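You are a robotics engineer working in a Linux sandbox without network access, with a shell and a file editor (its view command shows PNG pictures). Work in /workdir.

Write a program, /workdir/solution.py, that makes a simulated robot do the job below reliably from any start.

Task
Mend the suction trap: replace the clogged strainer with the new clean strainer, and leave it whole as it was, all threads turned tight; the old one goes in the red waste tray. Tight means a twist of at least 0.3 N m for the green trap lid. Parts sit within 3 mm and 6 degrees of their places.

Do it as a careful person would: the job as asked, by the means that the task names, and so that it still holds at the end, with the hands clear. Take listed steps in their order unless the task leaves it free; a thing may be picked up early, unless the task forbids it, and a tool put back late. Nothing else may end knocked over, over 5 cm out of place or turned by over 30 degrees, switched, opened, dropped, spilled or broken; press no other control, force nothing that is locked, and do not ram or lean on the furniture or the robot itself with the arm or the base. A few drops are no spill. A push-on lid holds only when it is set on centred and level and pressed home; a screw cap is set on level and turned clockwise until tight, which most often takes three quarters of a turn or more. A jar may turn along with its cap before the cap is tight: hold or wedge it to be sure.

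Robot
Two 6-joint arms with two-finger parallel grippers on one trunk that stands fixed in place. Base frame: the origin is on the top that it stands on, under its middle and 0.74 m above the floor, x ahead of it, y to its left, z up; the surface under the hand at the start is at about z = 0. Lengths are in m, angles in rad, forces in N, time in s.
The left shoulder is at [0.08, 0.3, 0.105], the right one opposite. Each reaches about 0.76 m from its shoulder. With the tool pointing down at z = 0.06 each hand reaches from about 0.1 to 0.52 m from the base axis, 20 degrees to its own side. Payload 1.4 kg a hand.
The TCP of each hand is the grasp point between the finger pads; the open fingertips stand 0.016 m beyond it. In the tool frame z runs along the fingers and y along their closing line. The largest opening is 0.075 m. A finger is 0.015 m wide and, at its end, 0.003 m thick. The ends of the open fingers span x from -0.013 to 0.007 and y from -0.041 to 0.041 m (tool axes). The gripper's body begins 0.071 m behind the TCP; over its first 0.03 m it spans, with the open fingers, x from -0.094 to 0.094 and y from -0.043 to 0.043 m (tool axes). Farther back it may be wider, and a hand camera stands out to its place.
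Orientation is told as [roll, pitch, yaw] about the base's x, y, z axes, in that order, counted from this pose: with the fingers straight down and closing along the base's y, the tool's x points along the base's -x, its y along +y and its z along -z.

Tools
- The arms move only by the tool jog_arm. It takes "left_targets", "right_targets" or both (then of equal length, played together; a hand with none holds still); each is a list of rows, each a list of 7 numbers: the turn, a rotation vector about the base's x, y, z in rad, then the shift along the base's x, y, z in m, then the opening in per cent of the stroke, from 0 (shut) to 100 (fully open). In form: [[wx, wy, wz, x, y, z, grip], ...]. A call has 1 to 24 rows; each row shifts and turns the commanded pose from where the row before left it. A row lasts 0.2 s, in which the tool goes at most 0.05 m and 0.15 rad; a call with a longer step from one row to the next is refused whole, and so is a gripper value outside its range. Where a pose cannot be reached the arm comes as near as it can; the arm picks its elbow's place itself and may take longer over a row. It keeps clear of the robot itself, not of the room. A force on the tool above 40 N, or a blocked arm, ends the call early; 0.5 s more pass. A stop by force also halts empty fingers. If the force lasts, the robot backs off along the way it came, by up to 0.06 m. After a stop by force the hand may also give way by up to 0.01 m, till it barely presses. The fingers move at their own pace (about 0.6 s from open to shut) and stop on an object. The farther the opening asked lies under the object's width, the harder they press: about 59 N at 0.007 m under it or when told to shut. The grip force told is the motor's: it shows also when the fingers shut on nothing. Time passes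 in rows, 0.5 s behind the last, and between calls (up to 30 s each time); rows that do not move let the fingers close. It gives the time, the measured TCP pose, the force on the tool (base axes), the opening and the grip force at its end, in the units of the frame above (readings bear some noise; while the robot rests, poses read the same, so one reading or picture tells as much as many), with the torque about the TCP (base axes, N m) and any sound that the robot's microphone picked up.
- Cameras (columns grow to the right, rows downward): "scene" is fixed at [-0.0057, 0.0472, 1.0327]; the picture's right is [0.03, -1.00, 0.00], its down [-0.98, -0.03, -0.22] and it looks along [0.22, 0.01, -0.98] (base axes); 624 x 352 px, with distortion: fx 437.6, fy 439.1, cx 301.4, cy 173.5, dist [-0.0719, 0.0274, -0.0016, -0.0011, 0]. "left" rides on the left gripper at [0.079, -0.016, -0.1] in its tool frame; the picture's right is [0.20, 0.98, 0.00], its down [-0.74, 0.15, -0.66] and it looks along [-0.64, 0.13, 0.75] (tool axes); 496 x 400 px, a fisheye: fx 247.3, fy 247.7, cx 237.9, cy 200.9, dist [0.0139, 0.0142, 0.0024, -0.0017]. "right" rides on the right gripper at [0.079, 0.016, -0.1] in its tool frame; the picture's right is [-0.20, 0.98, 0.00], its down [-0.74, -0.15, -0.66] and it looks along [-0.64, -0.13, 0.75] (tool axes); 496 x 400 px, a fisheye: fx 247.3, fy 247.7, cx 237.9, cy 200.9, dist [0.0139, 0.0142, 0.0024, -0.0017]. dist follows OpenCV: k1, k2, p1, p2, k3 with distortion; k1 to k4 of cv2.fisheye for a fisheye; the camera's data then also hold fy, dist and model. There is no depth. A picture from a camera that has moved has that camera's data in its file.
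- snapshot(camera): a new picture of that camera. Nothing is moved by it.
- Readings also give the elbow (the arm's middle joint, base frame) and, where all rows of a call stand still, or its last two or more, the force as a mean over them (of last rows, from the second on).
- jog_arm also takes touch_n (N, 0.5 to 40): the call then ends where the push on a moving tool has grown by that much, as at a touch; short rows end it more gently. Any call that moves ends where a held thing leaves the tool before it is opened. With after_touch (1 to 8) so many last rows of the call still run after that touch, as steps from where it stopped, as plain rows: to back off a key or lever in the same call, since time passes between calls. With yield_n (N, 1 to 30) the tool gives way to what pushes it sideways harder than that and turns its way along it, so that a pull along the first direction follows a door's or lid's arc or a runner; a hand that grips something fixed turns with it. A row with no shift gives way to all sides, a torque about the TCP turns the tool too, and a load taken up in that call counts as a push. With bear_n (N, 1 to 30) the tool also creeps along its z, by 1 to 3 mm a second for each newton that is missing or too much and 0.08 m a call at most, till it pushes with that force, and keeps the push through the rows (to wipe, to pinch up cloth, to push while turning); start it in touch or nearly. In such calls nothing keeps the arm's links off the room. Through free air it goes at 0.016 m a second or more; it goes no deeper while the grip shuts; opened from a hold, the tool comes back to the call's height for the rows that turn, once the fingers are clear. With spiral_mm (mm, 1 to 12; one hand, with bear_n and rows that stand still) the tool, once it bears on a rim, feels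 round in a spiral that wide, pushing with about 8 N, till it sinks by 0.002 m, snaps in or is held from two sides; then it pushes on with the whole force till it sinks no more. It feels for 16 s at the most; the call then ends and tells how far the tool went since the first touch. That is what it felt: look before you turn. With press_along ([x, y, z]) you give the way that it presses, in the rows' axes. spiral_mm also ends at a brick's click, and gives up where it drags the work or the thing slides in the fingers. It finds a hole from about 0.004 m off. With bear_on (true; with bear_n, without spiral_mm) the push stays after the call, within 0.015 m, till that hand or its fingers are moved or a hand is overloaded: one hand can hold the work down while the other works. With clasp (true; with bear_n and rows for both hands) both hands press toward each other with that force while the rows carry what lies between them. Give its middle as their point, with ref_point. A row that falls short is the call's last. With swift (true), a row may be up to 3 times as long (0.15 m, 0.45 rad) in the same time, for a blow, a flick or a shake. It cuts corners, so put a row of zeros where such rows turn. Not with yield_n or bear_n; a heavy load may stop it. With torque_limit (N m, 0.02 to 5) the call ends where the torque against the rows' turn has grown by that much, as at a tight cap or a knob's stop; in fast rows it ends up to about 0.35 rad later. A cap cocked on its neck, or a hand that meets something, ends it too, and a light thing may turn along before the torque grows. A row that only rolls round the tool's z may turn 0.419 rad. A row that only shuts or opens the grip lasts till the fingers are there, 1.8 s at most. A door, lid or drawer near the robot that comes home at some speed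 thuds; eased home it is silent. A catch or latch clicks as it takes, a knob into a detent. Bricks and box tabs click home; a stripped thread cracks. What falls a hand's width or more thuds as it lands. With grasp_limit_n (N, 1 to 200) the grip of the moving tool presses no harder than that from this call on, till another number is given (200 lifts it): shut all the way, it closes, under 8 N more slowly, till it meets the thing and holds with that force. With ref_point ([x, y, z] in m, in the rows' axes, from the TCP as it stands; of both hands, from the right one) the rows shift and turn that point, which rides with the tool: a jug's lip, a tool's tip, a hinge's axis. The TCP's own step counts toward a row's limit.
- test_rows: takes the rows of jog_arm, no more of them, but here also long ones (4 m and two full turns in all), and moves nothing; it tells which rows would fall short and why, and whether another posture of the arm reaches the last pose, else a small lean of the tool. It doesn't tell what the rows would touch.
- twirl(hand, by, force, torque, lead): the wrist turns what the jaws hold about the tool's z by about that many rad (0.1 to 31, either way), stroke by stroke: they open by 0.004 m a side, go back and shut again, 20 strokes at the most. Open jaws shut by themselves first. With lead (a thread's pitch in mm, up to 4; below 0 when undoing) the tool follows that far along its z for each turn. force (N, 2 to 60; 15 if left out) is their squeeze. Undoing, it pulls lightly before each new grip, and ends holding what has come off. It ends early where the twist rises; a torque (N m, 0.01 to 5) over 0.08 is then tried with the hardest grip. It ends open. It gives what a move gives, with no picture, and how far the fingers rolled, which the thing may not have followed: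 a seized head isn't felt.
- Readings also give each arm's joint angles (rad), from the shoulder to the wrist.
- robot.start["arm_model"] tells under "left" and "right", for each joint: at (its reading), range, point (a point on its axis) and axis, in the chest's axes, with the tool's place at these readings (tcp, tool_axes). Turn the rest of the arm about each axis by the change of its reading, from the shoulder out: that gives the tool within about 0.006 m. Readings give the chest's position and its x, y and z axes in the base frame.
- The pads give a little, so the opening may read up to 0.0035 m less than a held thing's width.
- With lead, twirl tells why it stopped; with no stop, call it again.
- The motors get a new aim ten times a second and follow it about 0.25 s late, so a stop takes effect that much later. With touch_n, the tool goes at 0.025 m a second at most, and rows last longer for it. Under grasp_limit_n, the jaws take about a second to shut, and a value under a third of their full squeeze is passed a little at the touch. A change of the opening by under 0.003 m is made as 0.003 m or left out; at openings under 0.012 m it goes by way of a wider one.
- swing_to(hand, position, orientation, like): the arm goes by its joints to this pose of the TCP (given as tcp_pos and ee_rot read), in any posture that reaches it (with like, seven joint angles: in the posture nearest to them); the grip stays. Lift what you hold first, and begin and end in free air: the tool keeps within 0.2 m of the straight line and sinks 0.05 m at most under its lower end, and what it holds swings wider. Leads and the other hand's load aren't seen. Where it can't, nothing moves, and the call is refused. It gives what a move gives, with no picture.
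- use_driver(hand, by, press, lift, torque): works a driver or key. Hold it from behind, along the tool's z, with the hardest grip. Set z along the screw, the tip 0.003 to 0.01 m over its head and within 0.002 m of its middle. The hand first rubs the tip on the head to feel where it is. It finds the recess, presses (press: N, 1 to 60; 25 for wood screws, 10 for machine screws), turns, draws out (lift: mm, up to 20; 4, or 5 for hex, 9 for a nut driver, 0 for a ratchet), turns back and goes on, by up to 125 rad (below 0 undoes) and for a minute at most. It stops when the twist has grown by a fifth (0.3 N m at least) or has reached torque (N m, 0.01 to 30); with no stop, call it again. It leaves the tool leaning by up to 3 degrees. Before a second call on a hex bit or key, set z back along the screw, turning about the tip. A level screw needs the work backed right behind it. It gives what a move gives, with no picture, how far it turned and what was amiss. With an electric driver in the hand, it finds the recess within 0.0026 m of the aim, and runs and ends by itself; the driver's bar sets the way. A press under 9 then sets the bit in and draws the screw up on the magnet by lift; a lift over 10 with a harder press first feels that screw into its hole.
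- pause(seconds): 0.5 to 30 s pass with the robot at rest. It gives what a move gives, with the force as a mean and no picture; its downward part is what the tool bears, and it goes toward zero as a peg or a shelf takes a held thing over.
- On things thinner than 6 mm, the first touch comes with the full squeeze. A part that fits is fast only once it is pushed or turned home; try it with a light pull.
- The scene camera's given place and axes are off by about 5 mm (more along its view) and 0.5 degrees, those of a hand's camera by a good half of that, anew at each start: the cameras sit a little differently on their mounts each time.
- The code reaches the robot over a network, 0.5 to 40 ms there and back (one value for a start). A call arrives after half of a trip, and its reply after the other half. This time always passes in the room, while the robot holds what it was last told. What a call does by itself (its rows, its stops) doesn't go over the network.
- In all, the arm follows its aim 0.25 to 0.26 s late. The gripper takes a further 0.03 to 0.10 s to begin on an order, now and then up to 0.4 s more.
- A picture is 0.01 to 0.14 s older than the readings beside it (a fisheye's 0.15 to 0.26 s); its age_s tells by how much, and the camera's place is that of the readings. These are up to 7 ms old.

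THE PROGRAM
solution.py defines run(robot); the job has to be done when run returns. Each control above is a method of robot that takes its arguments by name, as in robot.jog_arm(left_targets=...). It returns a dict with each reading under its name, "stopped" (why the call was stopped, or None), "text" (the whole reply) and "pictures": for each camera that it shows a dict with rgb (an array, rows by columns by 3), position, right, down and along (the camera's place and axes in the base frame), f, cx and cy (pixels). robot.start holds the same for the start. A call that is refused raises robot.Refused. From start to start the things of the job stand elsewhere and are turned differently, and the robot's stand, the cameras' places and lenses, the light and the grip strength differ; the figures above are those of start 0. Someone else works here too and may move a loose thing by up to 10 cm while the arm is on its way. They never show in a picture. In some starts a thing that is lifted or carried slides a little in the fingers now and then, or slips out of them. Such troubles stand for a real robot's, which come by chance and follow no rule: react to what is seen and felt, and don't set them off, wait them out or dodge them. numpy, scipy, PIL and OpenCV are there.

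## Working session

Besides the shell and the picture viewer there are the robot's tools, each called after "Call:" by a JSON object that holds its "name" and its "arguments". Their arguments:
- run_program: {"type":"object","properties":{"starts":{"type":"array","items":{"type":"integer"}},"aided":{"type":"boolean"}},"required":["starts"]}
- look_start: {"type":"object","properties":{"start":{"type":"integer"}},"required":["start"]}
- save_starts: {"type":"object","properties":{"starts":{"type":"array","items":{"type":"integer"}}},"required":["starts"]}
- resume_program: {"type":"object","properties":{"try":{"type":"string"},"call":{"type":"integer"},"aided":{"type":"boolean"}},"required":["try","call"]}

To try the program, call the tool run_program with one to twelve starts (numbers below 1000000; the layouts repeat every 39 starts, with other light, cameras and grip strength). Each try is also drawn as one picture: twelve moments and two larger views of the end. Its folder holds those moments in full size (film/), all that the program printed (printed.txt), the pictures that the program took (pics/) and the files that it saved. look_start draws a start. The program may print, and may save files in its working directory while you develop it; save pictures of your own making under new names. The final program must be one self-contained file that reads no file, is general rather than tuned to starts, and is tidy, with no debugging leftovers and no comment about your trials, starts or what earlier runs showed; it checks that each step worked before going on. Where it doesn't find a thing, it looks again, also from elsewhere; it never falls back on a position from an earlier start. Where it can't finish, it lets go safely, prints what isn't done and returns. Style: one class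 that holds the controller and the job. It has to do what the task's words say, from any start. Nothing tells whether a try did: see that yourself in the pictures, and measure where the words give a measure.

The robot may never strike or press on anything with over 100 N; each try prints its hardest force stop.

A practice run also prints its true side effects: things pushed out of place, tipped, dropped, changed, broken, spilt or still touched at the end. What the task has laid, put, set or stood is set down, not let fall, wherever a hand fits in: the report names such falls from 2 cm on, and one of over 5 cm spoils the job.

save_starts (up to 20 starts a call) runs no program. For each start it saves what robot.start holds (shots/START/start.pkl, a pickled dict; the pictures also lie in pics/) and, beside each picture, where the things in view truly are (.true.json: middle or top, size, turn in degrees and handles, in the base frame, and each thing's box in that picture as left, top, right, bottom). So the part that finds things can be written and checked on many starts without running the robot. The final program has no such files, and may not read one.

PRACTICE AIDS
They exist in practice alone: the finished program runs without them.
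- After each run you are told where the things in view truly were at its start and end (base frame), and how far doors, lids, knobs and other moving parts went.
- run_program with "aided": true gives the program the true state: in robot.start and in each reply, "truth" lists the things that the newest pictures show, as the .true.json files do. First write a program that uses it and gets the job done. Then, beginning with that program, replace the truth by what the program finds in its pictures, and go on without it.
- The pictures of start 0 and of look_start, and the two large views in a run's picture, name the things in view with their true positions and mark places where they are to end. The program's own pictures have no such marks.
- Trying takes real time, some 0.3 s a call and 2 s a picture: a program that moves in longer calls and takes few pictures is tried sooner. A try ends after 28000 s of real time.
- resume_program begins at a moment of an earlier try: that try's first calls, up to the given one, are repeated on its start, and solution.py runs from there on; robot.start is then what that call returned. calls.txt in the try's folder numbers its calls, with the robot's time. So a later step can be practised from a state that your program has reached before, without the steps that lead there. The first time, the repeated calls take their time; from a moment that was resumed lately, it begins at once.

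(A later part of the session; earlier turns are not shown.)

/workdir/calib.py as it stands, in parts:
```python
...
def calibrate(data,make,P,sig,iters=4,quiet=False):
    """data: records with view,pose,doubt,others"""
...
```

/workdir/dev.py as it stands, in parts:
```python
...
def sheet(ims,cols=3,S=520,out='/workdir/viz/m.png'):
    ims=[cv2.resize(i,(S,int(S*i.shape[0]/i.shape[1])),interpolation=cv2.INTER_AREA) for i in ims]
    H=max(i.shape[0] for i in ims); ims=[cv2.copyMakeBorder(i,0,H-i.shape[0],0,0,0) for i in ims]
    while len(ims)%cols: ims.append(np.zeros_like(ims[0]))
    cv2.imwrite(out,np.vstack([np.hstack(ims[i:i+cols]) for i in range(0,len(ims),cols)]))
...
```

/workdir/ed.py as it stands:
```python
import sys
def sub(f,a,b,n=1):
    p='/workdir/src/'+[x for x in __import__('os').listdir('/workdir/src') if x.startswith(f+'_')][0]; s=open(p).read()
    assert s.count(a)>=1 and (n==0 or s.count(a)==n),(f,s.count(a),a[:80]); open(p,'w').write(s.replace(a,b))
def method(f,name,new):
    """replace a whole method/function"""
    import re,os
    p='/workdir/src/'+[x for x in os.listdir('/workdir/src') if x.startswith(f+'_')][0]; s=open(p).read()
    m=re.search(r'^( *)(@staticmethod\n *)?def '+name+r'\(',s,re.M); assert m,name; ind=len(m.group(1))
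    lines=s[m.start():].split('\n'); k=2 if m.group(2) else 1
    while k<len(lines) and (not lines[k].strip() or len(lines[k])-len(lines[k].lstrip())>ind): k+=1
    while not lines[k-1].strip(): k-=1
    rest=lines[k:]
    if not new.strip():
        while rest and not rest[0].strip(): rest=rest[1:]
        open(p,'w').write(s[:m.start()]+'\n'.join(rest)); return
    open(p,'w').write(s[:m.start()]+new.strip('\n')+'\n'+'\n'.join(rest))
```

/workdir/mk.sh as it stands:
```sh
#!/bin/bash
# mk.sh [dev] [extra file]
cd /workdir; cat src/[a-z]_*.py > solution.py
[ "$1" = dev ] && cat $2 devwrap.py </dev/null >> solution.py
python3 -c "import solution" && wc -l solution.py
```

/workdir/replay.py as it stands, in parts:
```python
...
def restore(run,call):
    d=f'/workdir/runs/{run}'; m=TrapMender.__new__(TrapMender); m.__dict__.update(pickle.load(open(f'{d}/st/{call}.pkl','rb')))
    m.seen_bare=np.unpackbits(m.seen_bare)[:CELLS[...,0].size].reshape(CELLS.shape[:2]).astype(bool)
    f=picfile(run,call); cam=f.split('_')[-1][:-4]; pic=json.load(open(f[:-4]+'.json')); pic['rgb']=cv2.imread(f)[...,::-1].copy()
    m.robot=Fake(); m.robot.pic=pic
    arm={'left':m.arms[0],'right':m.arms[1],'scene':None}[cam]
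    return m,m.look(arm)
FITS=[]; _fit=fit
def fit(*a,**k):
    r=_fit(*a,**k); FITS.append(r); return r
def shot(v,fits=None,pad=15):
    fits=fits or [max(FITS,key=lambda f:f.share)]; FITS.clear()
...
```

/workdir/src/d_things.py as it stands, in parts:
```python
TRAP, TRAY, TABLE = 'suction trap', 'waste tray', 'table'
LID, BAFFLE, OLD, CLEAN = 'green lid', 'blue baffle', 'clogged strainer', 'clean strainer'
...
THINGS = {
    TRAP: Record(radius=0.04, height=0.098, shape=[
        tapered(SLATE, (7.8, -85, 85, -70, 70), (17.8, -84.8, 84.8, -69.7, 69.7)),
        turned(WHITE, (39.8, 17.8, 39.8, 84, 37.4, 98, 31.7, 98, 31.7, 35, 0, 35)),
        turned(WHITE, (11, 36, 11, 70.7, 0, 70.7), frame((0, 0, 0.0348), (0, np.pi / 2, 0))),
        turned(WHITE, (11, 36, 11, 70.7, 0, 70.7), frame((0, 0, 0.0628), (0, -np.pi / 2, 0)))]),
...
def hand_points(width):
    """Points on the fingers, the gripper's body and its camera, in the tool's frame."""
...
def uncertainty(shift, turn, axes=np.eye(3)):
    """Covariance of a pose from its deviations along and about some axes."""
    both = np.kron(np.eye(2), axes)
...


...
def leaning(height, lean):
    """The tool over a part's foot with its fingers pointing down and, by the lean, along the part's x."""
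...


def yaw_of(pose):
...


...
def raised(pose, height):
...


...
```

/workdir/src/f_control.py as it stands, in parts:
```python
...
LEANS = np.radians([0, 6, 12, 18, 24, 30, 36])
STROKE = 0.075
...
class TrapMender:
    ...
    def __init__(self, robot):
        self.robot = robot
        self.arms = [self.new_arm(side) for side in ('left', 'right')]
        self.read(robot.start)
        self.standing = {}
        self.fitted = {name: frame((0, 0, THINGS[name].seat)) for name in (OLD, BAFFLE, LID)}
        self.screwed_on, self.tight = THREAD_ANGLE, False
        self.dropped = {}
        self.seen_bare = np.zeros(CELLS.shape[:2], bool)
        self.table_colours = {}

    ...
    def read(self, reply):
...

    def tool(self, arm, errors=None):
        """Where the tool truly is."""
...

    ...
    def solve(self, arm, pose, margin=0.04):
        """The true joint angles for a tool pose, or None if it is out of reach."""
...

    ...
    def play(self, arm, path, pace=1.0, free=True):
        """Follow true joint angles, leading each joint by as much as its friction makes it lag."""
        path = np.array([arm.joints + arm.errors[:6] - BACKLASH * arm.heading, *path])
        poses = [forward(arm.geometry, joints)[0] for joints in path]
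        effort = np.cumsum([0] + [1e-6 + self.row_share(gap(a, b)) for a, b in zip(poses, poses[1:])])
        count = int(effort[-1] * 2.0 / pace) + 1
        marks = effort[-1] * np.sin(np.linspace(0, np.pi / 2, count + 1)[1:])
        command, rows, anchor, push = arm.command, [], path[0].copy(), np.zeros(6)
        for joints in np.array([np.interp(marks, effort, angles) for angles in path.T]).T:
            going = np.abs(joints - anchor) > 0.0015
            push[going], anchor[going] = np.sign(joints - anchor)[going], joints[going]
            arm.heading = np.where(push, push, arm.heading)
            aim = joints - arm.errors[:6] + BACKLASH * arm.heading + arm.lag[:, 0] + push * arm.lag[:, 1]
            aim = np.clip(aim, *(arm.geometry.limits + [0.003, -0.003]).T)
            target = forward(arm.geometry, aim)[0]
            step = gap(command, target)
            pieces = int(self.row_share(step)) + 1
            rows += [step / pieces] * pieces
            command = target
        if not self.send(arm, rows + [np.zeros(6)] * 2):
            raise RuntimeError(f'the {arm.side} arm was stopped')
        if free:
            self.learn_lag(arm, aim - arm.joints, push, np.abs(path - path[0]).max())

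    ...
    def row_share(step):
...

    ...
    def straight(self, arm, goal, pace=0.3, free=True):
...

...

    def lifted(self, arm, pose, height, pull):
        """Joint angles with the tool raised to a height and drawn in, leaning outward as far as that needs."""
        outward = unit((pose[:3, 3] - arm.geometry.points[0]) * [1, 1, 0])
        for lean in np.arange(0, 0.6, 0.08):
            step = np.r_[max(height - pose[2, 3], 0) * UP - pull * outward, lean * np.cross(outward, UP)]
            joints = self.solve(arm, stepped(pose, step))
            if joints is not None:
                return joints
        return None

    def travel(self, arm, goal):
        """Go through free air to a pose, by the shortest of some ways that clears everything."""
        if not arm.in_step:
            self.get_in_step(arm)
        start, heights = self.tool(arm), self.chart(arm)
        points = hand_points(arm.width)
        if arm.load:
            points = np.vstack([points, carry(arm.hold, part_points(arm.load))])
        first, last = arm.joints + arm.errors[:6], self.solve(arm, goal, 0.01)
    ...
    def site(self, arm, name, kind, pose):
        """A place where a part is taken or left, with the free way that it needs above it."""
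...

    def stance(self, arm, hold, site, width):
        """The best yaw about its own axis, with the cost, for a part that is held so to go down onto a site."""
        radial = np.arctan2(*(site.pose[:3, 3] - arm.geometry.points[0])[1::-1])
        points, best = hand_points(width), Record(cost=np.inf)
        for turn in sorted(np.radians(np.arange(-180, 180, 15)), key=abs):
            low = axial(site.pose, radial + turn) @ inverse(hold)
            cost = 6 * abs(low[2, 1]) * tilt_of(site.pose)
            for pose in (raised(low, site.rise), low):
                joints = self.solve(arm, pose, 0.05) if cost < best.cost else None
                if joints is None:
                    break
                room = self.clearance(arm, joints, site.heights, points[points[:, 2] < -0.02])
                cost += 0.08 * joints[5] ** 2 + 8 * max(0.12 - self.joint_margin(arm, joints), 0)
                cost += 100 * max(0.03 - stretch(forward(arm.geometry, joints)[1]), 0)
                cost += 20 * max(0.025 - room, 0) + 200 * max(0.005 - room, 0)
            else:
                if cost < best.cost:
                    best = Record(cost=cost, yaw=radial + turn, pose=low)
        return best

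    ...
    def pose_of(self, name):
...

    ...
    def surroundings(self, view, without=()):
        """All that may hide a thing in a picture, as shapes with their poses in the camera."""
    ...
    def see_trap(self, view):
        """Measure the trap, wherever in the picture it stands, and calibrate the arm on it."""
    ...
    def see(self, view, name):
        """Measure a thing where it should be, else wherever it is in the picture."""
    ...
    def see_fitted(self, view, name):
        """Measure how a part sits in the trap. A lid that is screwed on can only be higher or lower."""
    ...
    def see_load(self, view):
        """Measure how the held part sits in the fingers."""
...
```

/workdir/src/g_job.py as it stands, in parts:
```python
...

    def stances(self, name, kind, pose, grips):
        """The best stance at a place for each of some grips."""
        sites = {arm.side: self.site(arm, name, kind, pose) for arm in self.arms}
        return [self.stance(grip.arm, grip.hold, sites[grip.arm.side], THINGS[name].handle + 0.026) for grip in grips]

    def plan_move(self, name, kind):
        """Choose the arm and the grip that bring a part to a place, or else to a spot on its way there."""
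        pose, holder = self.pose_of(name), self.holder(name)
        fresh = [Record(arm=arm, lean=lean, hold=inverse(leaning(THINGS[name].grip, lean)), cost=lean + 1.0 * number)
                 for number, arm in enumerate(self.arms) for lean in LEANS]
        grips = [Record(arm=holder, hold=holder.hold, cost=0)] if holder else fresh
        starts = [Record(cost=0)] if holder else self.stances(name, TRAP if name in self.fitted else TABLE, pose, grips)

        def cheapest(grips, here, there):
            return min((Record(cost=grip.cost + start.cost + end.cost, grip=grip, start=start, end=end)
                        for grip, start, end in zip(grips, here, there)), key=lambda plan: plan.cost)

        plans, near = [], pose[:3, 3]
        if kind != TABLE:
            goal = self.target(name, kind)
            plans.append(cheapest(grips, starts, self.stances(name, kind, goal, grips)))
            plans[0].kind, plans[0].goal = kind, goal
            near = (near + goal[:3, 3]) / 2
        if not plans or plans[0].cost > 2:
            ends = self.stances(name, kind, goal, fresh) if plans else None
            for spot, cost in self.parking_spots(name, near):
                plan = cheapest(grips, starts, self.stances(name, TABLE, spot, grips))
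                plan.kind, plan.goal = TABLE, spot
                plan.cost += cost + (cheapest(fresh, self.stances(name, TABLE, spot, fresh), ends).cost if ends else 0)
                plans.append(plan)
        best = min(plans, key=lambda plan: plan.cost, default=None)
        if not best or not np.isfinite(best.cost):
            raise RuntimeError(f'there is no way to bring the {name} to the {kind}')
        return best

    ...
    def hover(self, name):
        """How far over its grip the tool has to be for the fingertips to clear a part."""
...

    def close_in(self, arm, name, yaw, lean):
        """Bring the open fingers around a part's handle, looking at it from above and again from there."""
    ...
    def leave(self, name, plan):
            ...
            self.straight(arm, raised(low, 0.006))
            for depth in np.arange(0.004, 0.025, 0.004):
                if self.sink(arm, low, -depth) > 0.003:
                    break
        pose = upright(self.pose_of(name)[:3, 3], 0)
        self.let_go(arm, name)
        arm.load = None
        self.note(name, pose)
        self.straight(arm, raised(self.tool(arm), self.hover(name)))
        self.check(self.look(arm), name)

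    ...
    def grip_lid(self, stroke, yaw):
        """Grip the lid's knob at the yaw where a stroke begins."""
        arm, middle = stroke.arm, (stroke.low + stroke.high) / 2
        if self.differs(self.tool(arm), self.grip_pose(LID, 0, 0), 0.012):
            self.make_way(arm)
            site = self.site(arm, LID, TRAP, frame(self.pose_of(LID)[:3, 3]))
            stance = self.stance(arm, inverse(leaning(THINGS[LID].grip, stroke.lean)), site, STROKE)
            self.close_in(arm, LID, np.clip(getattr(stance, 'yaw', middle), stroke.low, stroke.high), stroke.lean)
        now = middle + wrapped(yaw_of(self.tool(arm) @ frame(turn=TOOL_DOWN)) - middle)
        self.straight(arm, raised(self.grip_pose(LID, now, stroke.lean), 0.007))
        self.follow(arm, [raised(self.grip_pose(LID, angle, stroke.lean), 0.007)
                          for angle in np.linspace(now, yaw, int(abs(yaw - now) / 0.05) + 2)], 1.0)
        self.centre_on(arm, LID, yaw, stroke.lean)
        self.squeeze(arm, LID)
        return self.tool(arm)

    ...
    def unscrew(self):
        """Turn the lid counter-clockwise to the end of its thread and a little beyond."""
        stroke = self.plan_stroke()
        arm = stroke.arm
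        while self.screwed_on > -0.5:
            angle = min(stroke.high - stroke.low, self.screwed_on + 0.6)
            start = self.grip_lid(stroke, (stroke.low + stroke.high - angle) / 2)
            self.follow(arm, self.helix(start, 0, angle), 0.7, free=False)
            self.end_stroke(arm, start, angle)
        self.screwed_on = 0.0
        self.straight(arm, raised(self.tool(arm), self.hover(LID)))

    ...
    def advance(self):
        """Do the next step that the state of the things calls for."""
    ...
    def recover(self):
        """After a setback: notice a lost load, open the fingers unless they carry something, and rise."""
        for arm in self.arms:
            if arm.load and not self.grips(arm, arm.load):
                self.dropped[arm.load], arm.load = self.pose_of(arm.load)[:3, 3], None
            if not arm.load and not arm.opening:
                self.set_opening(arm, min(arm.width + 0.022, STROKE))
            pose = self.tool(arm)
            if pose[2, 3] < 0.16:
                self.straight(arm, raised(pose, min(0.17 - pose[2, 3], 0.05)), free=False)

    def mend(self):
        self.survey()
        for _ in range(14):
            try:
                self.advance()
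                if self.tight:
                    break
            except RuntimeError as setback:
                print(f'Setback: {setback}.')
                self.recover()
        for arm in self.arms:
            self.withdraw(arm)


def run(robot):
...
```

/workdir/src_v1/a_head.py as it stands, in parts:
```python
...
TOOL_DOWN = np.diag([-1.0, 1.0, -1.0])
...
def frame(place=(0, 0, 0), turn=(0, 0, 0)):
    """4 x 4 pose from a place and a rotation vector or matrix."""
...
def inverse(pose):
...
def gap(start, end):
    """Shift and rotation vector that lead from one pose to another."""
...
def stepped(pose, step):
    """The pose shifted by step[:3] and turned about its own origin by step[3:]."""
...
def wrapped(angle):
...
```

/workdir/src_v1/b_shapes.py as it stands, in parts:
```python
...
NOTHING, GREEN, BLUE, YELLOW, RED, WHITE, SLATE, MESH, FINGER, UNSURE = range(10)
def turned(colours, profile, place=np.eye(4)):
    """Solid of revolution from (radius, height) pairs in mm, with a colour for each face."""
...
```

Call:
{"name": "run_program", "arguments": {"starts": [26], "aided": true}}

```text
start 26: the program ran to its end; ended at 50 s after 32 calls; force stops 0; side effects: none; picture: runs/013_start26/film.png
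truly, at the start (base frame, m): suction trap middle [0.39, 0.052, 0.049], turned -121.0 degrees; clean strainer middle [0.135, 0.019, 0.04], turned -131.0 degrees; green trap lid middle [0.39, 0.052, 0.107], turned -121.0 degrees; red waste tray top [0.265, -0.179, 0.004], turned -97.0 degrees; yellow probe middle [0.391, -0.382, 0.019], turned -90.0 degrees; green plugger middle [0.359, -0.382, 0.019], turned -90.0 degrees; blue mirror middle [0.327, -0.387, 0.019], turned -90.0 degrees; instrument rest middle [0.31, -0.368, 0.01], turned -90.0 degrees; black spatula middle [0.295, -0.386, 0.019], turned -90.0 degrees; purple burnisher middle [0.263, -0.382, 0.019], turned -90.0 degrees; red waste tray middle [0.265, -0.179, 0.014], turned -97.0 degrees; red scaler middle [0.231, -0.382, 0.019], turned -90.0 degrees; leaflet middle [0.624, -0.28, 0.133], turned -90.0 degrees; leaflet middle [0.649, 0.168, 0.133], turned -92.0 degrees; large cassette lid middle [0.437, -0.61, 0.125], turned to 112.0 degrees (shut 0.0, open 112.0); large steel cassette middle [0.31, -0.61, 0.018], turned -90.0 degrees
truly, at the end (base frame, m): suction trap middle [0.39, 0.052, 0.049], turned -121.0 degrees; clean strainer middle [0.135, 0.019, 0.04], turned -131.0 degrees; green trap lid middle [0.39, 0.052, 0.107], turned -121.0 degrees; red waste tray top [0.265, -0.179, 0.004], turned -97.0 degrees; purple burnisher middle [0.263, -0.382, 0.019], turned -90.0 degrees; red scaler middle [0.231, -0.382, 0.019], turned -90.0 degrees; black spatula middle [0.295, -0.386, 0.019], turned -90.0 degrees; blue mirror middle [0.327, -0.387, 0.019], turned -90.0 degrees; instrument rest middle [0.31, -0.368, 0.01], turned -90.0 degrees; green plugger middle [0.359, -0.382, 0.019], turned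 -90.0 degrees; yellow probe middle [0.391, -0.382, 0.019], turned -90.0 degrees; large steel cassette middle [0.31, -0.61, 0.018], turned -90.0 degrees; large cassette lid middle [0.437, -0.61, 0.125], turned to 112.0 degrees (shut 0.0, open 112.0); red waste tray middle [0.265, -0.179, 0.014], turned -97.0 degrees; leaflet middle [0.624, -0.28, 0.133], turned -90.0 degrees
truly, parts that move: large cassette lid turns from 0 (shut) to 112 (open) degrees: 112 at the start, 112 to 112 on the way, 112 at the end
Setback: the left arm does not reach.
Setback: the left arm does not reach.
Setback: the left arm does not reach.
Setback: the left arm does not reach.
Setback: the left arm does not reach.
Setback: the left arm does not reach.
Setback: the left arm does not reach.
Setback: the left arm does not reach.
Setback: the left arm does not reach.
Setback: the left arm does not reach.
Setback: the left arm does not reach.
Setback: the left arm does not reach.
Setback: the left arm does not reach.
Setback: the left arm does not reach.
calls 32 pics 7 clock 50.1 cpu 7
```

```bash
cd /workdir && cat > lg.sh <<'E'
#!/bin/bash
# lg.sh run from to [pattern-to-drop]
grep -v "PIC\|^  File\|^    \S\|^     *[~^]${4:+\|$4}" /workdir/runs/$1*/log.txt | awk -v a=${2:-0} -v b=${3:-9999} '$1>=a && $1<=b' | cut -c1-${W:-175}
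E
chmod +x lg.sh; ./lg.sh 013 10 30 | head -40
```

```text
  10   12.1  plan_stroke left lean 24 -1.85 0.59
  11   16.9  travel left to [378 68 180] miss [2.2 2.8 0.8 9.8 -12.8 -17.9] room [51.9 35.1 35.1]
  12   16.9  see_trap True 0.77/0.81/1.00 0.95/0.86/1.00 (2) at [377 49 0] tilt 0.0 err [-12.8 -2.5 0.0] ttilt 0 yaw -123.0/-121.0
  12   16.9  see clean strainer False x at [150 23 -0] tilt 0.0 err [14.7 4.4 -0.5] ttilt 0 rel [27.5 7.0 -0.5]
  12   16.9  see waste tray True 0.97/0.95/0.95 0.98/0.95/0.95 (3) at [245 -184 -2] tilt 0.0 err [-20.5 -4.6 -1.9] ttilt 0 rel [-7.7 -2.1 -1.9]
  13   21.0  travel left to [374 79 180] miss [-0.8 -0.2 0.4 0.3 2.7 -3.9] room [32.2 32.2 32.9]
  14   21.0  see_trap True 0.80/0.86/1.00 at [377 49 0] tilt 0.0 err [-12.9 -3.5 0.0] ttilt 0 yaw -122.5/-121.0
  14   21.0  see clean strainer True x 0.51/0.93/0.80 (2) at [119 20 0] tilt 0.0 err [-16.2 0.9 -0.1] ttilt 0 rel [-3.4 4.4 -0.1]
  14   21.0  see waste tray True 0.97/0.90/0.50 at [246 -185 -2] tilt 0.0 err [-19.0 -6.3 -1.7] ttilt 0 rel [-6.1 -2.8 -1.7]
  15   27.2  travel left to [347 45 180] miss [0.2 -0.4 -0.2 1.6 -3.2 9.2] room [32.5 32.5 32.9]
  16   27.2  see_trap True 0.97/0.87/1.00 at [376 49 0] tilt 0.0 err [-13.6 -2.7 0.0] ttilt 0 yaw -122.3/-121.0
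  16   27.2  see clean strainer False x at [119 20 0] tilt 0.0 err [-16.2 0.9 -0.1] ttilt 0 rel [-2.7 3.5 -0.1]
  16   27.2  see waste tray False 1.00/0.95/0.02 at [246 -185 -2] tilt 0.0 err [-19.0 -6.3 -1.7] ttilt 0 rel [-5.4 -3.6 -1.7]
  16   27.2 unscrew 
  16   27.2  plan_stroke left lean 6 -1.89 0.55
  17   29.0  !! unscrew the left arm does not reach
  17   29.0 recover 
  17   29.0 unscrew 
  17   29.0  plan_stroke left lean 6 -1.89 0.55
  18   30.1  !! unscrew the left arm does not reach
  18   30.1 recover 
  18   30.1 unscrew 
  18   30.1  plan_stroke left lean 6 -1.89 0.55
  19   31.3  !! unscrew the left arm does not reach
  19   31.3 recover 
  19   31.3 unscrew 
  19   31.3  plan_stroke left lean 6 -1.89 0.55
  20   32.5  !! unscrew the left arm does not reach
  20   32.5 recover 
  20   32.5 unscrew 
  20   32.5  plan_stroke left lean 6 -1.89 0.55
  21   33.7  !! unscrew the left arm does not reach
  21   33.7 recover 
  21   33.7 unscrew 
  21   33.7  plan_stroke left lean 6 -1.89 0.55
  22   34.9  !! unscrew the left arm does not reach
  22   34.9 recover 
  22   34.9 unscrew 
  22   34.9  plan_stroke left lean 6 -1.89 0.55
  23   36.1  !! unscrew the left arm does not reach
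```

```bash
cd /workdir && cat > p4.py <<'E'
from ed import *
sub('f','''    def travel(self, arm, goal):''','''    def rise(self, arm, height):
        """Go straight up, leaning outward only where the wrist needs it."""
        pose = self.tool(arm)
        path = [self.lifted(arm, pose, pose[2, 3] + step, 0, 0.005) for step in np.linspace(0, height, 8)[1:]]
        self.play(arm, [joints for joints in path if joints is not None], 0.4, free=False)

    def travel(self, arm, goal):''')
sub('f','def lifted(self, arm, pose, height, pull):','def lifted(self, arm, pose, height, pull, margin=0.04):')
sub('f','''        for lean in np.arange(0, 0.6, 0.08):''','''        for lean in np.arange(0, 0.6, 0.04):''')
sub('f','joints = self.solve(arm, stepped(pose, step))','joints = self.solve(arm, stepped(pose, step), margin)')
sub('f','''        effort = np.cumsum([0] + [1e-6 + self.row_share(gap(a, b)) for a, b in zip(poses, poses[1:])])''','''        effort = np.cumsum([0, *(1e-6 + self.row_share(gap(a, b)) for a, b in zip(poses, poses[1:]))])''')
sub('g','self.straight(arm, raised(self.tool(arm), self.hover(LID)))','self.rise(arm, self.hover(LID))',2)
sub('g','self.straight(arm, raised(self.tool(arm), self.hover(name)))','self.rise(arm, self.hover(name))')
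sub('g','self.straight(arm, raised(pose, min(0.17 - pose[2, 3], 0.05)), free=False)','self.rise(arm, min(0.17 - pose[2, 3], 0.05))')
sub('g','''            site = self.site(arm, LID, TRAP, frame(self.pose_of(LID)[:3, 3]))
            stance = self.stance(arm, inverse(leaning(THINGS[LID].grip, stroke.lean)), site, STROKE)
            self.close_in(arm, LID, np.clip(getattr(stance, 'yaw', middle), stroke.low, stroke.high), stroke.lean)
        now = middle + wrapped(yaw_of(self.tool(arm) @ frame(turn=TOOL_DOWN)) - middle)
''','''            grips = [grip for grip in self.fresh_grips(LID) if grip.arm is arm]
            start, grip = min(zip(self.stances(LID, TRAP, self.pose_of(LID), grips), grips),
                              key=lambda way: way[0].cost + way[1].cost)
            self.close_in(arm, LID, start.yaw, grip.lean)
        now = np.clip(middle + wrapped(yaw_of(self.tool(arm) @ frame(turn=TOOL_DOWN)) - middle), stroke.low, stroke.high)
''')
sub('g','''        fresh = [Record(arm=arm, lean=lean, hold=inverse(leaning(THINGS[name].grip, lean)), cost=lean + 1.0 * number)
                 for number, arm in enumerate(self.arms) for lean in LEANS]
''','''        fresh = self.fresh_grips(name)
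''')
sub('g','''    def stances(self, name''','''    def fresh_grips(self, name):
        """The ways to grip a part. After setbacks chance has a say, so that another way gets tried."""
        return [Record(arm=arm, lean=lean, hold=inverse(leaning(THINGS[name].grip, lean)),
                       cost=lean + number + self.chance.uniform(0, 0.3 * min(self.setbacks, 4)))
                for number, arm in enumerate(self.arms) for lean in LEANS]

    def stances(self, name''')
sub('f','''        self.dropped = {}
''','''        self.dropped = {}
        self.setbacks, self.chance = 0, np.random.default_rng(0)
''')
sub('f','points, best = hand_points(width), Record(cost=np.inf)','points, best = hand_points(width), Record(cost=np.inf, yaw=radial)')
sub('g','''                self.advance()
                if self.tight:
                    break
            except RuntimeError as setback:
                print(f'Setback: {setback}.')
''','''                self.advance()
                self.setbacks = 0
                if self.tight:
                    break
            except RuntimeError as setback:
                print(f'Setback: {setback}.')
                self.setbacks += 1
                if self.setbacks > 2:
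                    break
''')
E
python3 p4.py && ./mk.sh dev
```

```text
1606 solution.py
```

Call:
{"name": "run_program", "arguments": {"starts": [26], "aided": true}}

```text
start 26: the program ran to its end; ended at 459 s after 280 calls; force stops 0; side effects: none; picture: runs/014_start26/film.png
truly, at the start (base frame, m): suction trap middle [0.39, 0.052, 0.049], turned -121.0 degrees; clean strainer middle [0.135, 0.019, 0.04], turned -131.0 degrees; green trap lid middle [0.39, 0.052, 0.107], turned -121.0 degrees; red waste tray top [0.265, -0.179, 0.004], turned -97.0 degrees; yellow probe middle [0.391, -0.382, 0.019], turned -90.0 degrees; green plugger middle [0.359, -0.382, 0.019], turned -90.0 degrees; blue mirror middle [0.327, -0.387, 0.019], turned -90.0 degrees; instrument rest middle [0.31, -0.368, 0.01], turned -90.0 degrees; black spatula middle [0.295, -0.386, 0.019], turned -90.0 degrees; purple burnisher middle [0.263, -0.382, 0.019], turned -90.0 degrees; red waste tray middle [0.265, -0.179, 0.014], turned -97.0 degrees; red scaler middle [0.231, -0.382, 0.019], turned -90.0 degrees; leaflet middle [0.624, -0.28, 0.133], turned -90.0 degrees; leaflet middle [0.649, 0.168, 0.133], turned -92.0 degrees; large cassette lid middle [0.437, -0.61, 0.125], turned to 112.0 degrees (shut 0.0, open 112.0); large steel cassette middle [0.31, -0.61, 0.018], turned -90.0 degrees
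truly, at the end (base frame, m): suction trap middle [0.39, 0.052, 0.049], turned -121.0 degrees; clean strainer middle [0.39, 0.052, 0.075], turned -92.0 degrees; blue baffle middle [0.485, 0.192, 0.017], turned -95.0 degrees; green trap lid middle [0.247, 0.134, 0.022], turned 85.0 degrees; clogged strainer middle [0.264, -0.177, 0.044], turned -152.0 degrees; red waste tray top [0.265, -0.179, 0.004], turned -97.0 degrees; purple burnisher middle [0.263, -0.382, 0.019], turned -90.0 degrees; red scaler middle [0.231, -0.382, 0.019], turned -90.0 degrees; black spatula middle [0.295, -0.386, 0.019], turned -90.0 degrees; blue mirror middle [0.327, -0.387, 0.019], turned -90.0 degrees; instrument rest middle [0.31, -0.368, 0.01], turned -90.0 degrees; green plugger middle [0.359, -0.382, 0.019], turned -90.0 degrees; yellow probe middle [0.391, -0.382, 0.019], turned -90.0 degrees; large steel cassette middle [0.31, -0.61, 0.018], turned -90.0 degrees; large cassette lid middle [0.437, -0.61, 0.125], turned to 112.0 degrees (shut 0.0, open 112.0); red waste tray middle [0.265, -0.179, 0.014], turned -97.0 degrees
truly, parts that move: large cassette lid turns from 0 (shut) to 112 (open) degrees: 112 at the start, 112 to 112 on the way, 112 at the end
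Setback: the clean strainer is not where it should be.
Setback: the clean strainer is not to be seen.
Setback: the clean strainer is not to be seen.
calls 280 pics 85 clock 459.1 cpu 34
```

```bash
cd /workdir && ./lg.sh 014 130 200 settle | head -70
```

```text
 130  229.7   squeeze 0.0218 F[3 -2 2] M[-0.11 -0.02 -0.02] 21.7
 132  231.8   see_load True 0.98/0.92/0.91 at [376 50 129] tilt 0.9 err [-15.2 -2.8 2.9] ttilt 1 rel [-1.9 1.3 2.9] grip [0.9 -0.0 -1.0] axis [-11.0 0.0]
 132  231.8  plan_move left lean 0 cost 0.67 table [470 190 0]
 132  231.8  leave blue baffle 
 133  237.1   travel left to [471 190 73] miss [-0.8 0.5 -1.0 -3.1 1.3 -2.7] room [27.8 27.8 50.0]
 134  237.1   see_load True 0.90/0.91/0.91 at [471 190 51] tilt 0.3 err [-15.1 -2.5 2.2] ttilt 2 rel [-1.9 1.6 2.2] grip [0.9 -0.0 -1.2] axis [-10.9 0.0]
 136  240.9   sink -4 above 5.7 xy [0.3 -1.0] F[4 -1 8] M[0.17 0.10 -0.09]
 140  245.3   see blue baffle True 1.00/0.90/1.00 at [469 191 3] tilt 0.0 err [-15.8 -1.3 2.6] ttilt 0 rel [-2.6 2.8 2.6]
 140  245.3 move clogged strainer waste tray
 140  245.3  plan_move left lean 30 cost 0.52 waste tray [245 -185 2]
 140  245.3  take clogged strainer 
 142  250.0   travel left to [377 48 152] miss [2.7 0.2 2.7 6.4 -9.7 -7.2] room [33.4 21.3 21.3]
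 143  250.0   see_trap True 0.91/0.77/0.62 at [378 47 0] tilt 0.0 err [-12.1 -4.6 0.0] ttilt 0 yaw -121.5/-121.0
 143  250.0   see_fitted clogged strainer True 0.91/0.85/0.47 at [378 47 36] tilt 0.4 err [-13.9 -3.5 0.5] ttilt 0 rel [-1.9 1.0 0.5] in [-0.1 0.4 36.0]
 147  254.7   see_trap True 0.80/0.74/0.78 at [377 47 0] tilt 0.0 err [-12.8 -4.5 0.0] ttilt 0 yaw -121.5/-121.0
 147  254.7   see_fitted clogged strainer True 0.72/0.81/0.31 at [378 47 36] tilt 1.3 err [-15.0 -3.4 0.4] ttilt 0 rel [-2.2 1.1 0.4] in [0.2 0.6 35.9]
 154  264.4   squeeze 0.0132 F[-0 1 0] M[0.07 -0.02 0.02] 17.6
 156  267.6   see_load True 0.58/0.77/0.97 0.60/0.78/0.97 (6) at [378 49 112] tilt 0.8 err [-12.6 -3.2 0.8] ttilt 0 rel [0.2 1.3 0.8] grip [-2.1 0.2 1.7] axis [-29.3 -0.1]
 156  267.6  plan_move left lean 0 cost 0.00 waste tray [245 -185 2]
 156  267.6  leave clogged strainer 
 157  272.1   travel left to [244 -182 124] miss [1.9 -1.3 -5.8 12.4 0.5 2.6] room [20.7 20.7 24.2]
 158  272.1   see_load True 0.67/0.78/0.97 0.68/0.78/0.97 (6) at [244 -186 57] tilt 1.2 err [-13.0 -7.2 4.6] ttilt 1 rel [-0.2 -2.7 4.6] grip [-2.7 0.5 3.1] axis [-28.9 -0.2]
 158  272.1   see waste tray True 0.91/0.97/0.62 at [250 -186 4] tilt 0.0 err [-14.7 -7.0 3.5] ttilt 0 rel [-2.0 -2.4 3.5]
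 160  274.0   see_load True 0.66/0.78/0.97 0.67/0.78/0.97 (6) at [250 -185 53] tilt 0.3 err [-13.2 -8.0 3.1] ttilt 0 rel [-0.4 -3.5 3.1] grip [-2.7 0.6 3.2] axis [-29.0 -0.1]
 160  274.0   see waste tray True 0.88/0.97/0.61 at [250 -186 2] tilt 0.0 err [-15.2 -6.6 2.1] ttilt 0 rel [-2.4 -2.1 2.1]
 162  277.9   sink -4 above 4.3 xy [-0.7 0.3] F[3 -8 4] M[0.17 0.09 -0.01]
 166  282.1   see clogged strainer True 0.83/0.88/1.00 at [247 -184 6] tilt 0.0 err [-17.0 -6.7 1.2] ttilt 0 rel [-4.2 -2.2 1.2]
 166  282.1 move clean strainer suction trap
 166  282.1  plan_move left lean 18 cost 0.31 suction trap [377 47 35]
 166  282.1  take clean strainer 
 168  286.8   travel left to [118 21 117] miss [-0.1 -1.1 -2.0 7.6 -3.4 -14.4] room [27.3 21.1 21.1]
 169  286.8   see clean strainer True 0.47/0.96/1.00 0.48/0.95/1.00 (2) at [120 12 -1] tilt 0.0 err [-15.3 -7.2 -1.8] ttilt 0 rel [-2.5 -2.7 -1.8]
 174  292.8   see clean strainer True 0.50/0.96/0.99 0.51/0.96/0.99 (2) at [119 13 1] tilt 0.0 err [-16.2 -6.3 0.2] ttilt 0 rel [-3.4 -1.8 0.2]
 179  299.9   squeeze 0.013 F[2 -4 3] M[0.00 0.02 0.02] 17.6
 181  301.8   see_load True 0.53/0.96/0.94 0.53/0.97/0.94 (6) at [120 9 32] tilt 4.3 err [-14.0 -6.2 1.5] ttilt 0 rel [-1.2 -1.6 1.5] grip [2.3 -0.0 -0.3] axis [-13.9 0.1]
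 181  301.8  plan_move left lean 0 cost 0.69 suction trap [377 47 35]
 181  301.8  leave clean strainer 
 182  306.9   travel left to [379 46 183] miss [-0.1 -0.3 1.5 -3.8 2.4 4.3] room [23.1 14.0 14.0]
 183  306.9   see_load True 0.51/0.97/0.94 0.52/0.97/0.94 (6) at [377 49 111] tilt 0.8 err [-12.8 -3.8 -1.3] ttilt 4 rel [-0.0 0.7 -1.3] grip [2.0 0.0 -1.0] axis [-14.5 0.1]
 183  306.9   see_trap True 0.99/0.78/0.70 at [378 48 0] tilt 0.0 err [-12.3 -4.0 0.0] ttilt 0 yaw -121.5/-121.0
 183  306.9   insert left
 189  315.0    sink 55 above 2.4 xy [-0.4 -1.2] F[5 -4 3] M[0.03 0.03 -0.01]
 190  316.3    sink 44 above 1.2 xy [0.3 -1.7] F[6 -6 3] M[0.06 0.02 0.02]
 191  317.6    sink 33 above 1.4 xy [0.1 -1.5] F[6 -6 3] M[0.05 0.03 0.05]
 192  319.0    sink 22 above 1.5 xy [-0.2 -1.2] F[5 -5 2] M[0.04 0.08 0.02]
 193  320.3    sink 11 above 0.7 xy [-1.2 -0.5] F[5 -5 3] M[0.02 0.01 0.02]
 194  321.7    sink 0 above 1.6 xy [-1.0 -0.7] F[5 -5 2] M[0.05 0.06 0.02]
 195  322.8    sink -4 above 4.8 xy [-0.5 -1.0] F[5 -5 3] M[0.02 0.02 0.04]
 199  327.1   see_trap True 0.99/0.82/0.70 at [378 47 0] tilt 0.0 err [-12.3 -4.8 -0.0] ttilt 0 yaw -121.7/-121.0
 199  327.1   see_fitted clean strainer False x at [377 46 36] tilt 0.0 err [-12.8 -5.8 0.3] ttilt 0 rel [-0.5 -1.0 0.3] in [1.1 0.1 35.8]
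 199  327.1   !! leave the clean strainer is not where it should be
 199  327.1  !! move the clean strainer is not where it should be
 199  327.1 recover 
 200  328.7 find clean strainer
```

```bash
cd /workdir && cat > t17.py <<'E'
from replay import *
ims=[]
for c in (169,174): m,v=restore('014_start26',c); FITS.clear(); m.see(v,CLEAN); ims.append(shot(v))
for c in (181,183): m,v=restore('014_start26',c); FITS.clear(); m.see_load(v); ims.append(shot(v))
m,v=restore('014_start26',199); m.see_trap(v); FITS.clear(); m.see_fitted(v,CLEAN); ims.append(shot(v))
m,v=restore('014_start26',158); FITS.clear(); m.see_load(v); ims.append(shot(v))
sheet([np.clip(i*1.3,0,255).astype(np.uint8) for i in ims],3,500)
E
python3 t17.py && echo OK
```

```text
OK
```

View /workdir/viz/m.png

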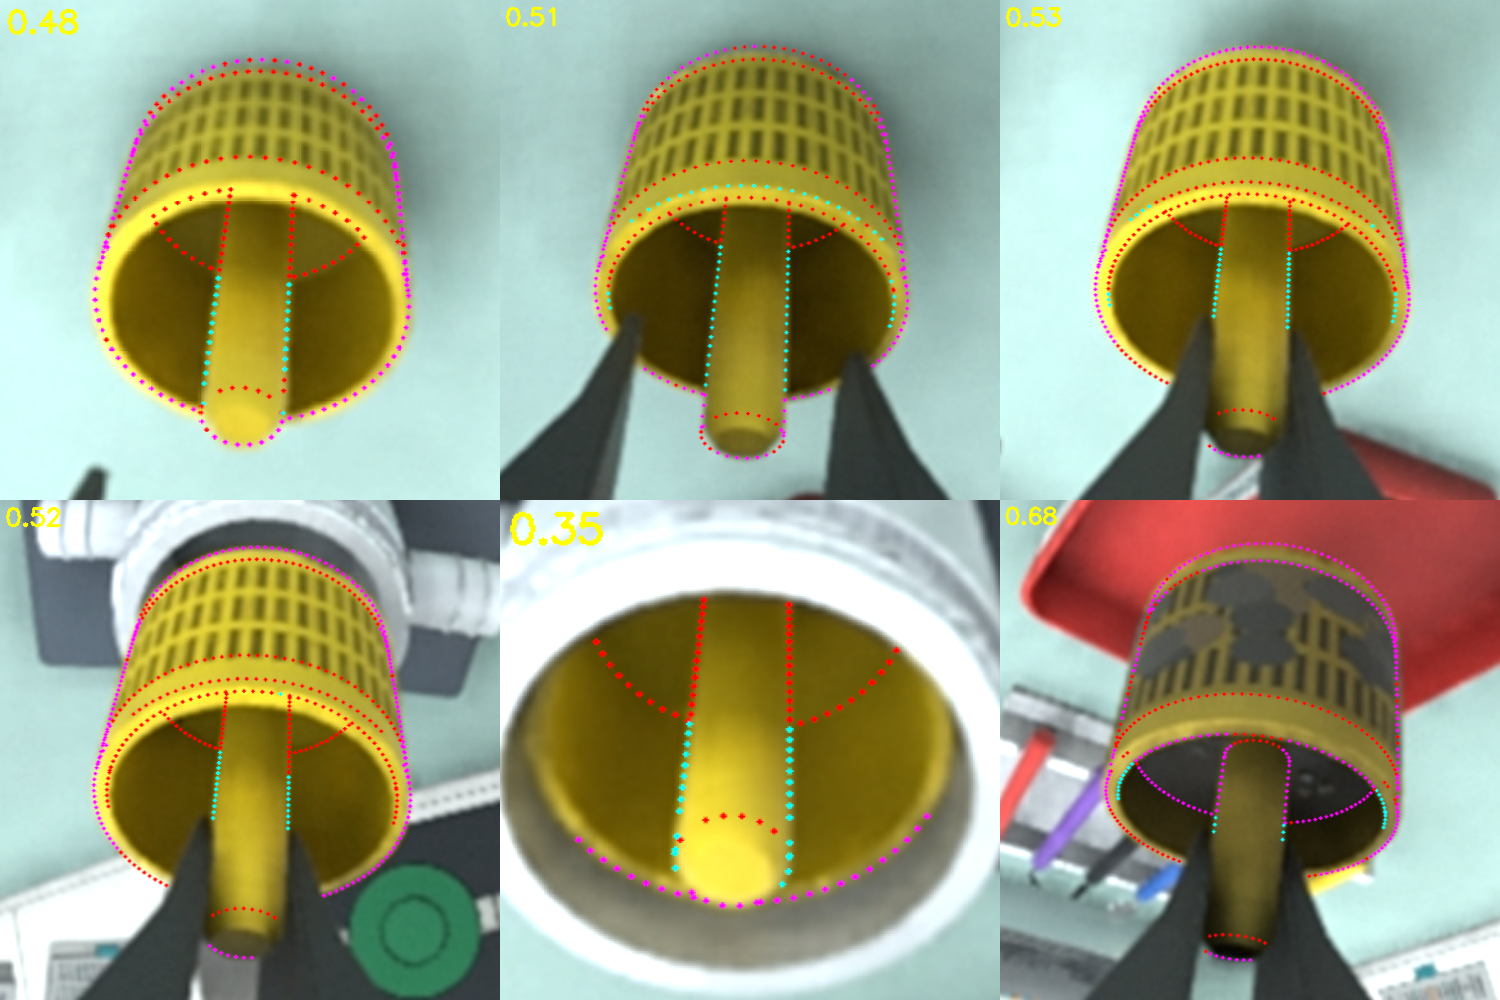

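```bash
cd /workdir && cat > data.py <<'E'
from replay import *
import re
import calib; calib.fit=_fit if '_fit' in dir() else calib.fit
def gather(run,name,kinds=('see','see_load','see_fitted')):
    out=[]; L=open(glob.glob(f'/workdir/runs/{run}*')[0]+'/log.txt').read().split('\n'); run=os.path.basename(glob.glob(f'/workdir/runs/{run}*')[0])
    for l in L:
        w=l.split()
        if len(w)<4 or w[2] not in kinds or (w[2]!='see_load' and name not in l) or (w[2]=='see' and 'True' not in l): continue
        c=int(w[0]); m,v=restore(run,c)
        if not v.arm or not v.arm.calibrated or m.pose_of(name) is None or (w[2]=='see_load' and v.arm.load!=name): continue
        near=TRAP in m.standing and m.see_trap(v)
        back=inverse(v.pose); p=m.pose_of(name); e=re.search(r'at \[(\S+) (\S+) (\S+)\]',l); at=np.array(e.groups(),float)/1000
        if w[2]=='see_load':
            r=np.array(re.search(r'rel \[(\S+) (\S+) (\S+)\]',l).groups(),float)/1000 if 'rel' in l else np.zeros(3)
            p=frame(at-r*[0,0,1],p[:3,:3]); d=uncertainty((.003,.003,.001 if near else .003),(.03,.03,.001),back[:3,:3])
        elif w[2]=='see_fitted':
            if name==LID: continue
            p=m.standing[TRAP]@frame((0,0,THINGS[name].seat)); d=uncertainty((.0008,.0008,.0003),(.004,.004,.001),back[:3,:3])
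        else:
            if np.linalg.norm(at-v.pose[:3,3])>.3: continue
            p=frame((*at[:2],.004*(name==OLD))); d=uncertainty((.004,.004,.002),(.01,.01,.001),back[:3,:3])
        out.append(Record(view=v,pose=back@p,doubt=d,others=m.surroundings(v,(name,)),call=c,run=run,kind=w[2]))
    return out
E
cat > t18.py <<'E'
from data import *
def mk(r0=29,r1=29.5,ro=30,zr=50,ri=27,rs=7,zt=73,rt=5,z2=43):
    return [turned(YELLOW,(0,0,r0,0,ro,zr,ri,zr,ri,3,rs,3,rs,zt,rt,79,0,79))]
D=gather('014',CLEAN); print(len(D))
P=calib.calibrate(D,mk,dict(r0=29,zr=51,ri=27,rs=7,zt=73,rt=5),dict(r0=1,zr=2,ri=1,rs=.2,zt=2,rt=1),5)
ims=[shot(d.view,[d.fit]) for d in D if d.fit.edges is not None]
def mk2(r0=29,ro=30,zr=50,ri=27,rs=7,zt=73,rt=5,z1=6,z2=43,fl=36,rm=29.5):
    return [turned((YELLOW,YELLOW,MESH,YELLOW,YELLOW,YELLOW,MESH,YELLOW,YELLOW,YELLOW),(0,0,r0,0,rm,z1,ro,z2,ro,zr,ri,zr,ri,fl,rs,fl,rs,zt,rt,79,0,79))]
D=gather('014',OLD); print(len(D))
P=calib.calibrate(D,mk2,dict(P,z1=6,z2=43,fl=36,rm=29.5),dict(r0=1,zr=2,ri=1,rs=.2,zt=2,rt=1,z1=2,z2=2,fl=2,rm=1),5)
ims+=[shot(d.view,[d.fit]) for d in D if d.fit.edges is not None]
sheet([np.clip(i*1.3,0,255).astype(np.uint8) for i in ims],4,380)
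E
python3 t18.py && echo OK
```

```text
5
0 4 [0.7414 0.7541] {'r0': 29.25, 'zr': 50.12, 'ri': 26.93, 'rs': 7.11, 'zt': 72.64, 'rt': 5.08}
1 4 [0.8356 0.5575] {'r0': 29.43, 'zr': 49.57, 'ri': 26.84, 'rs': 7.13, 'zt': 72.78, 'rt': 5.0}
2 4 [0.8711 0.5056] {'r0': 29.55, 'zr': 49.25, 'ri': 26.77, 'rs': 7.14, 'zt': 72.96, 'rt': 4.92}
3 4 [0.8724 0.4762] {'r0': 29.68, 'zr': 49.04, 'ri': 26.73, 'rs': 7.15, 'zt': 72.91, 'rt': 4.86}
4 4 [0.8828 0.4477] {'r0': 29.79, 'zr': 48.88, 'ri': 26.71, 'rs': 7.16, 'zt': 72.91, 'rt': 4.84}
6
0 6 [0.731  0.7566] {'r0': 29.35, 'zr': 49.1, 'ri': 26.74, 'rs': 7.17, 'zt': 72.93, 'rt': 4.79, 'z1': 6.71, 'z2': 42.02, 'fl': 36.08, 'rm': 29.81}
1 6 [0.7969 0.4613] {'r0': 28.99, 'zr': 49.33, 'ri': 26.72, 'rs': 7.18, 'zt': 72.89, 'rt': 4.87, 'z1': 7.23, 'z2': 41.74, 'fl': 36.09, 'rm': 29.98}
2 6 [0.8076 0.3616] {'r0': 28.75, 'zr': 49.5, 'ri': 26.72, 'rs': 7.18, 'zt': 72.97, 'rt': 4.94, 'z1': 7.52, 'z2': 41.65, 'fl': 36.08, 'rm': 30.08}
3 6 [0.8072 0.3426] {'r0': 28.61, 'zr': 49.6, 'ri': 26.74, 'rs': 7.18, 'zt': 73.13, 'rt': 4.96, 'z1': 7.64, 'z2': 41.58, 'fl': 36.04, 'rm': 30.15}
4 6 [0.8154 0.3183] {'r0': 28.56, 'zr': 49.68, 'ri': 26.75, 'rs': 7.18, 'zt': 73.39, 'rt': 4.96, 'z1': 7.71, 'z2': 41.5, 'fl': 36.0, 'rm': 30.22}
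OK
```

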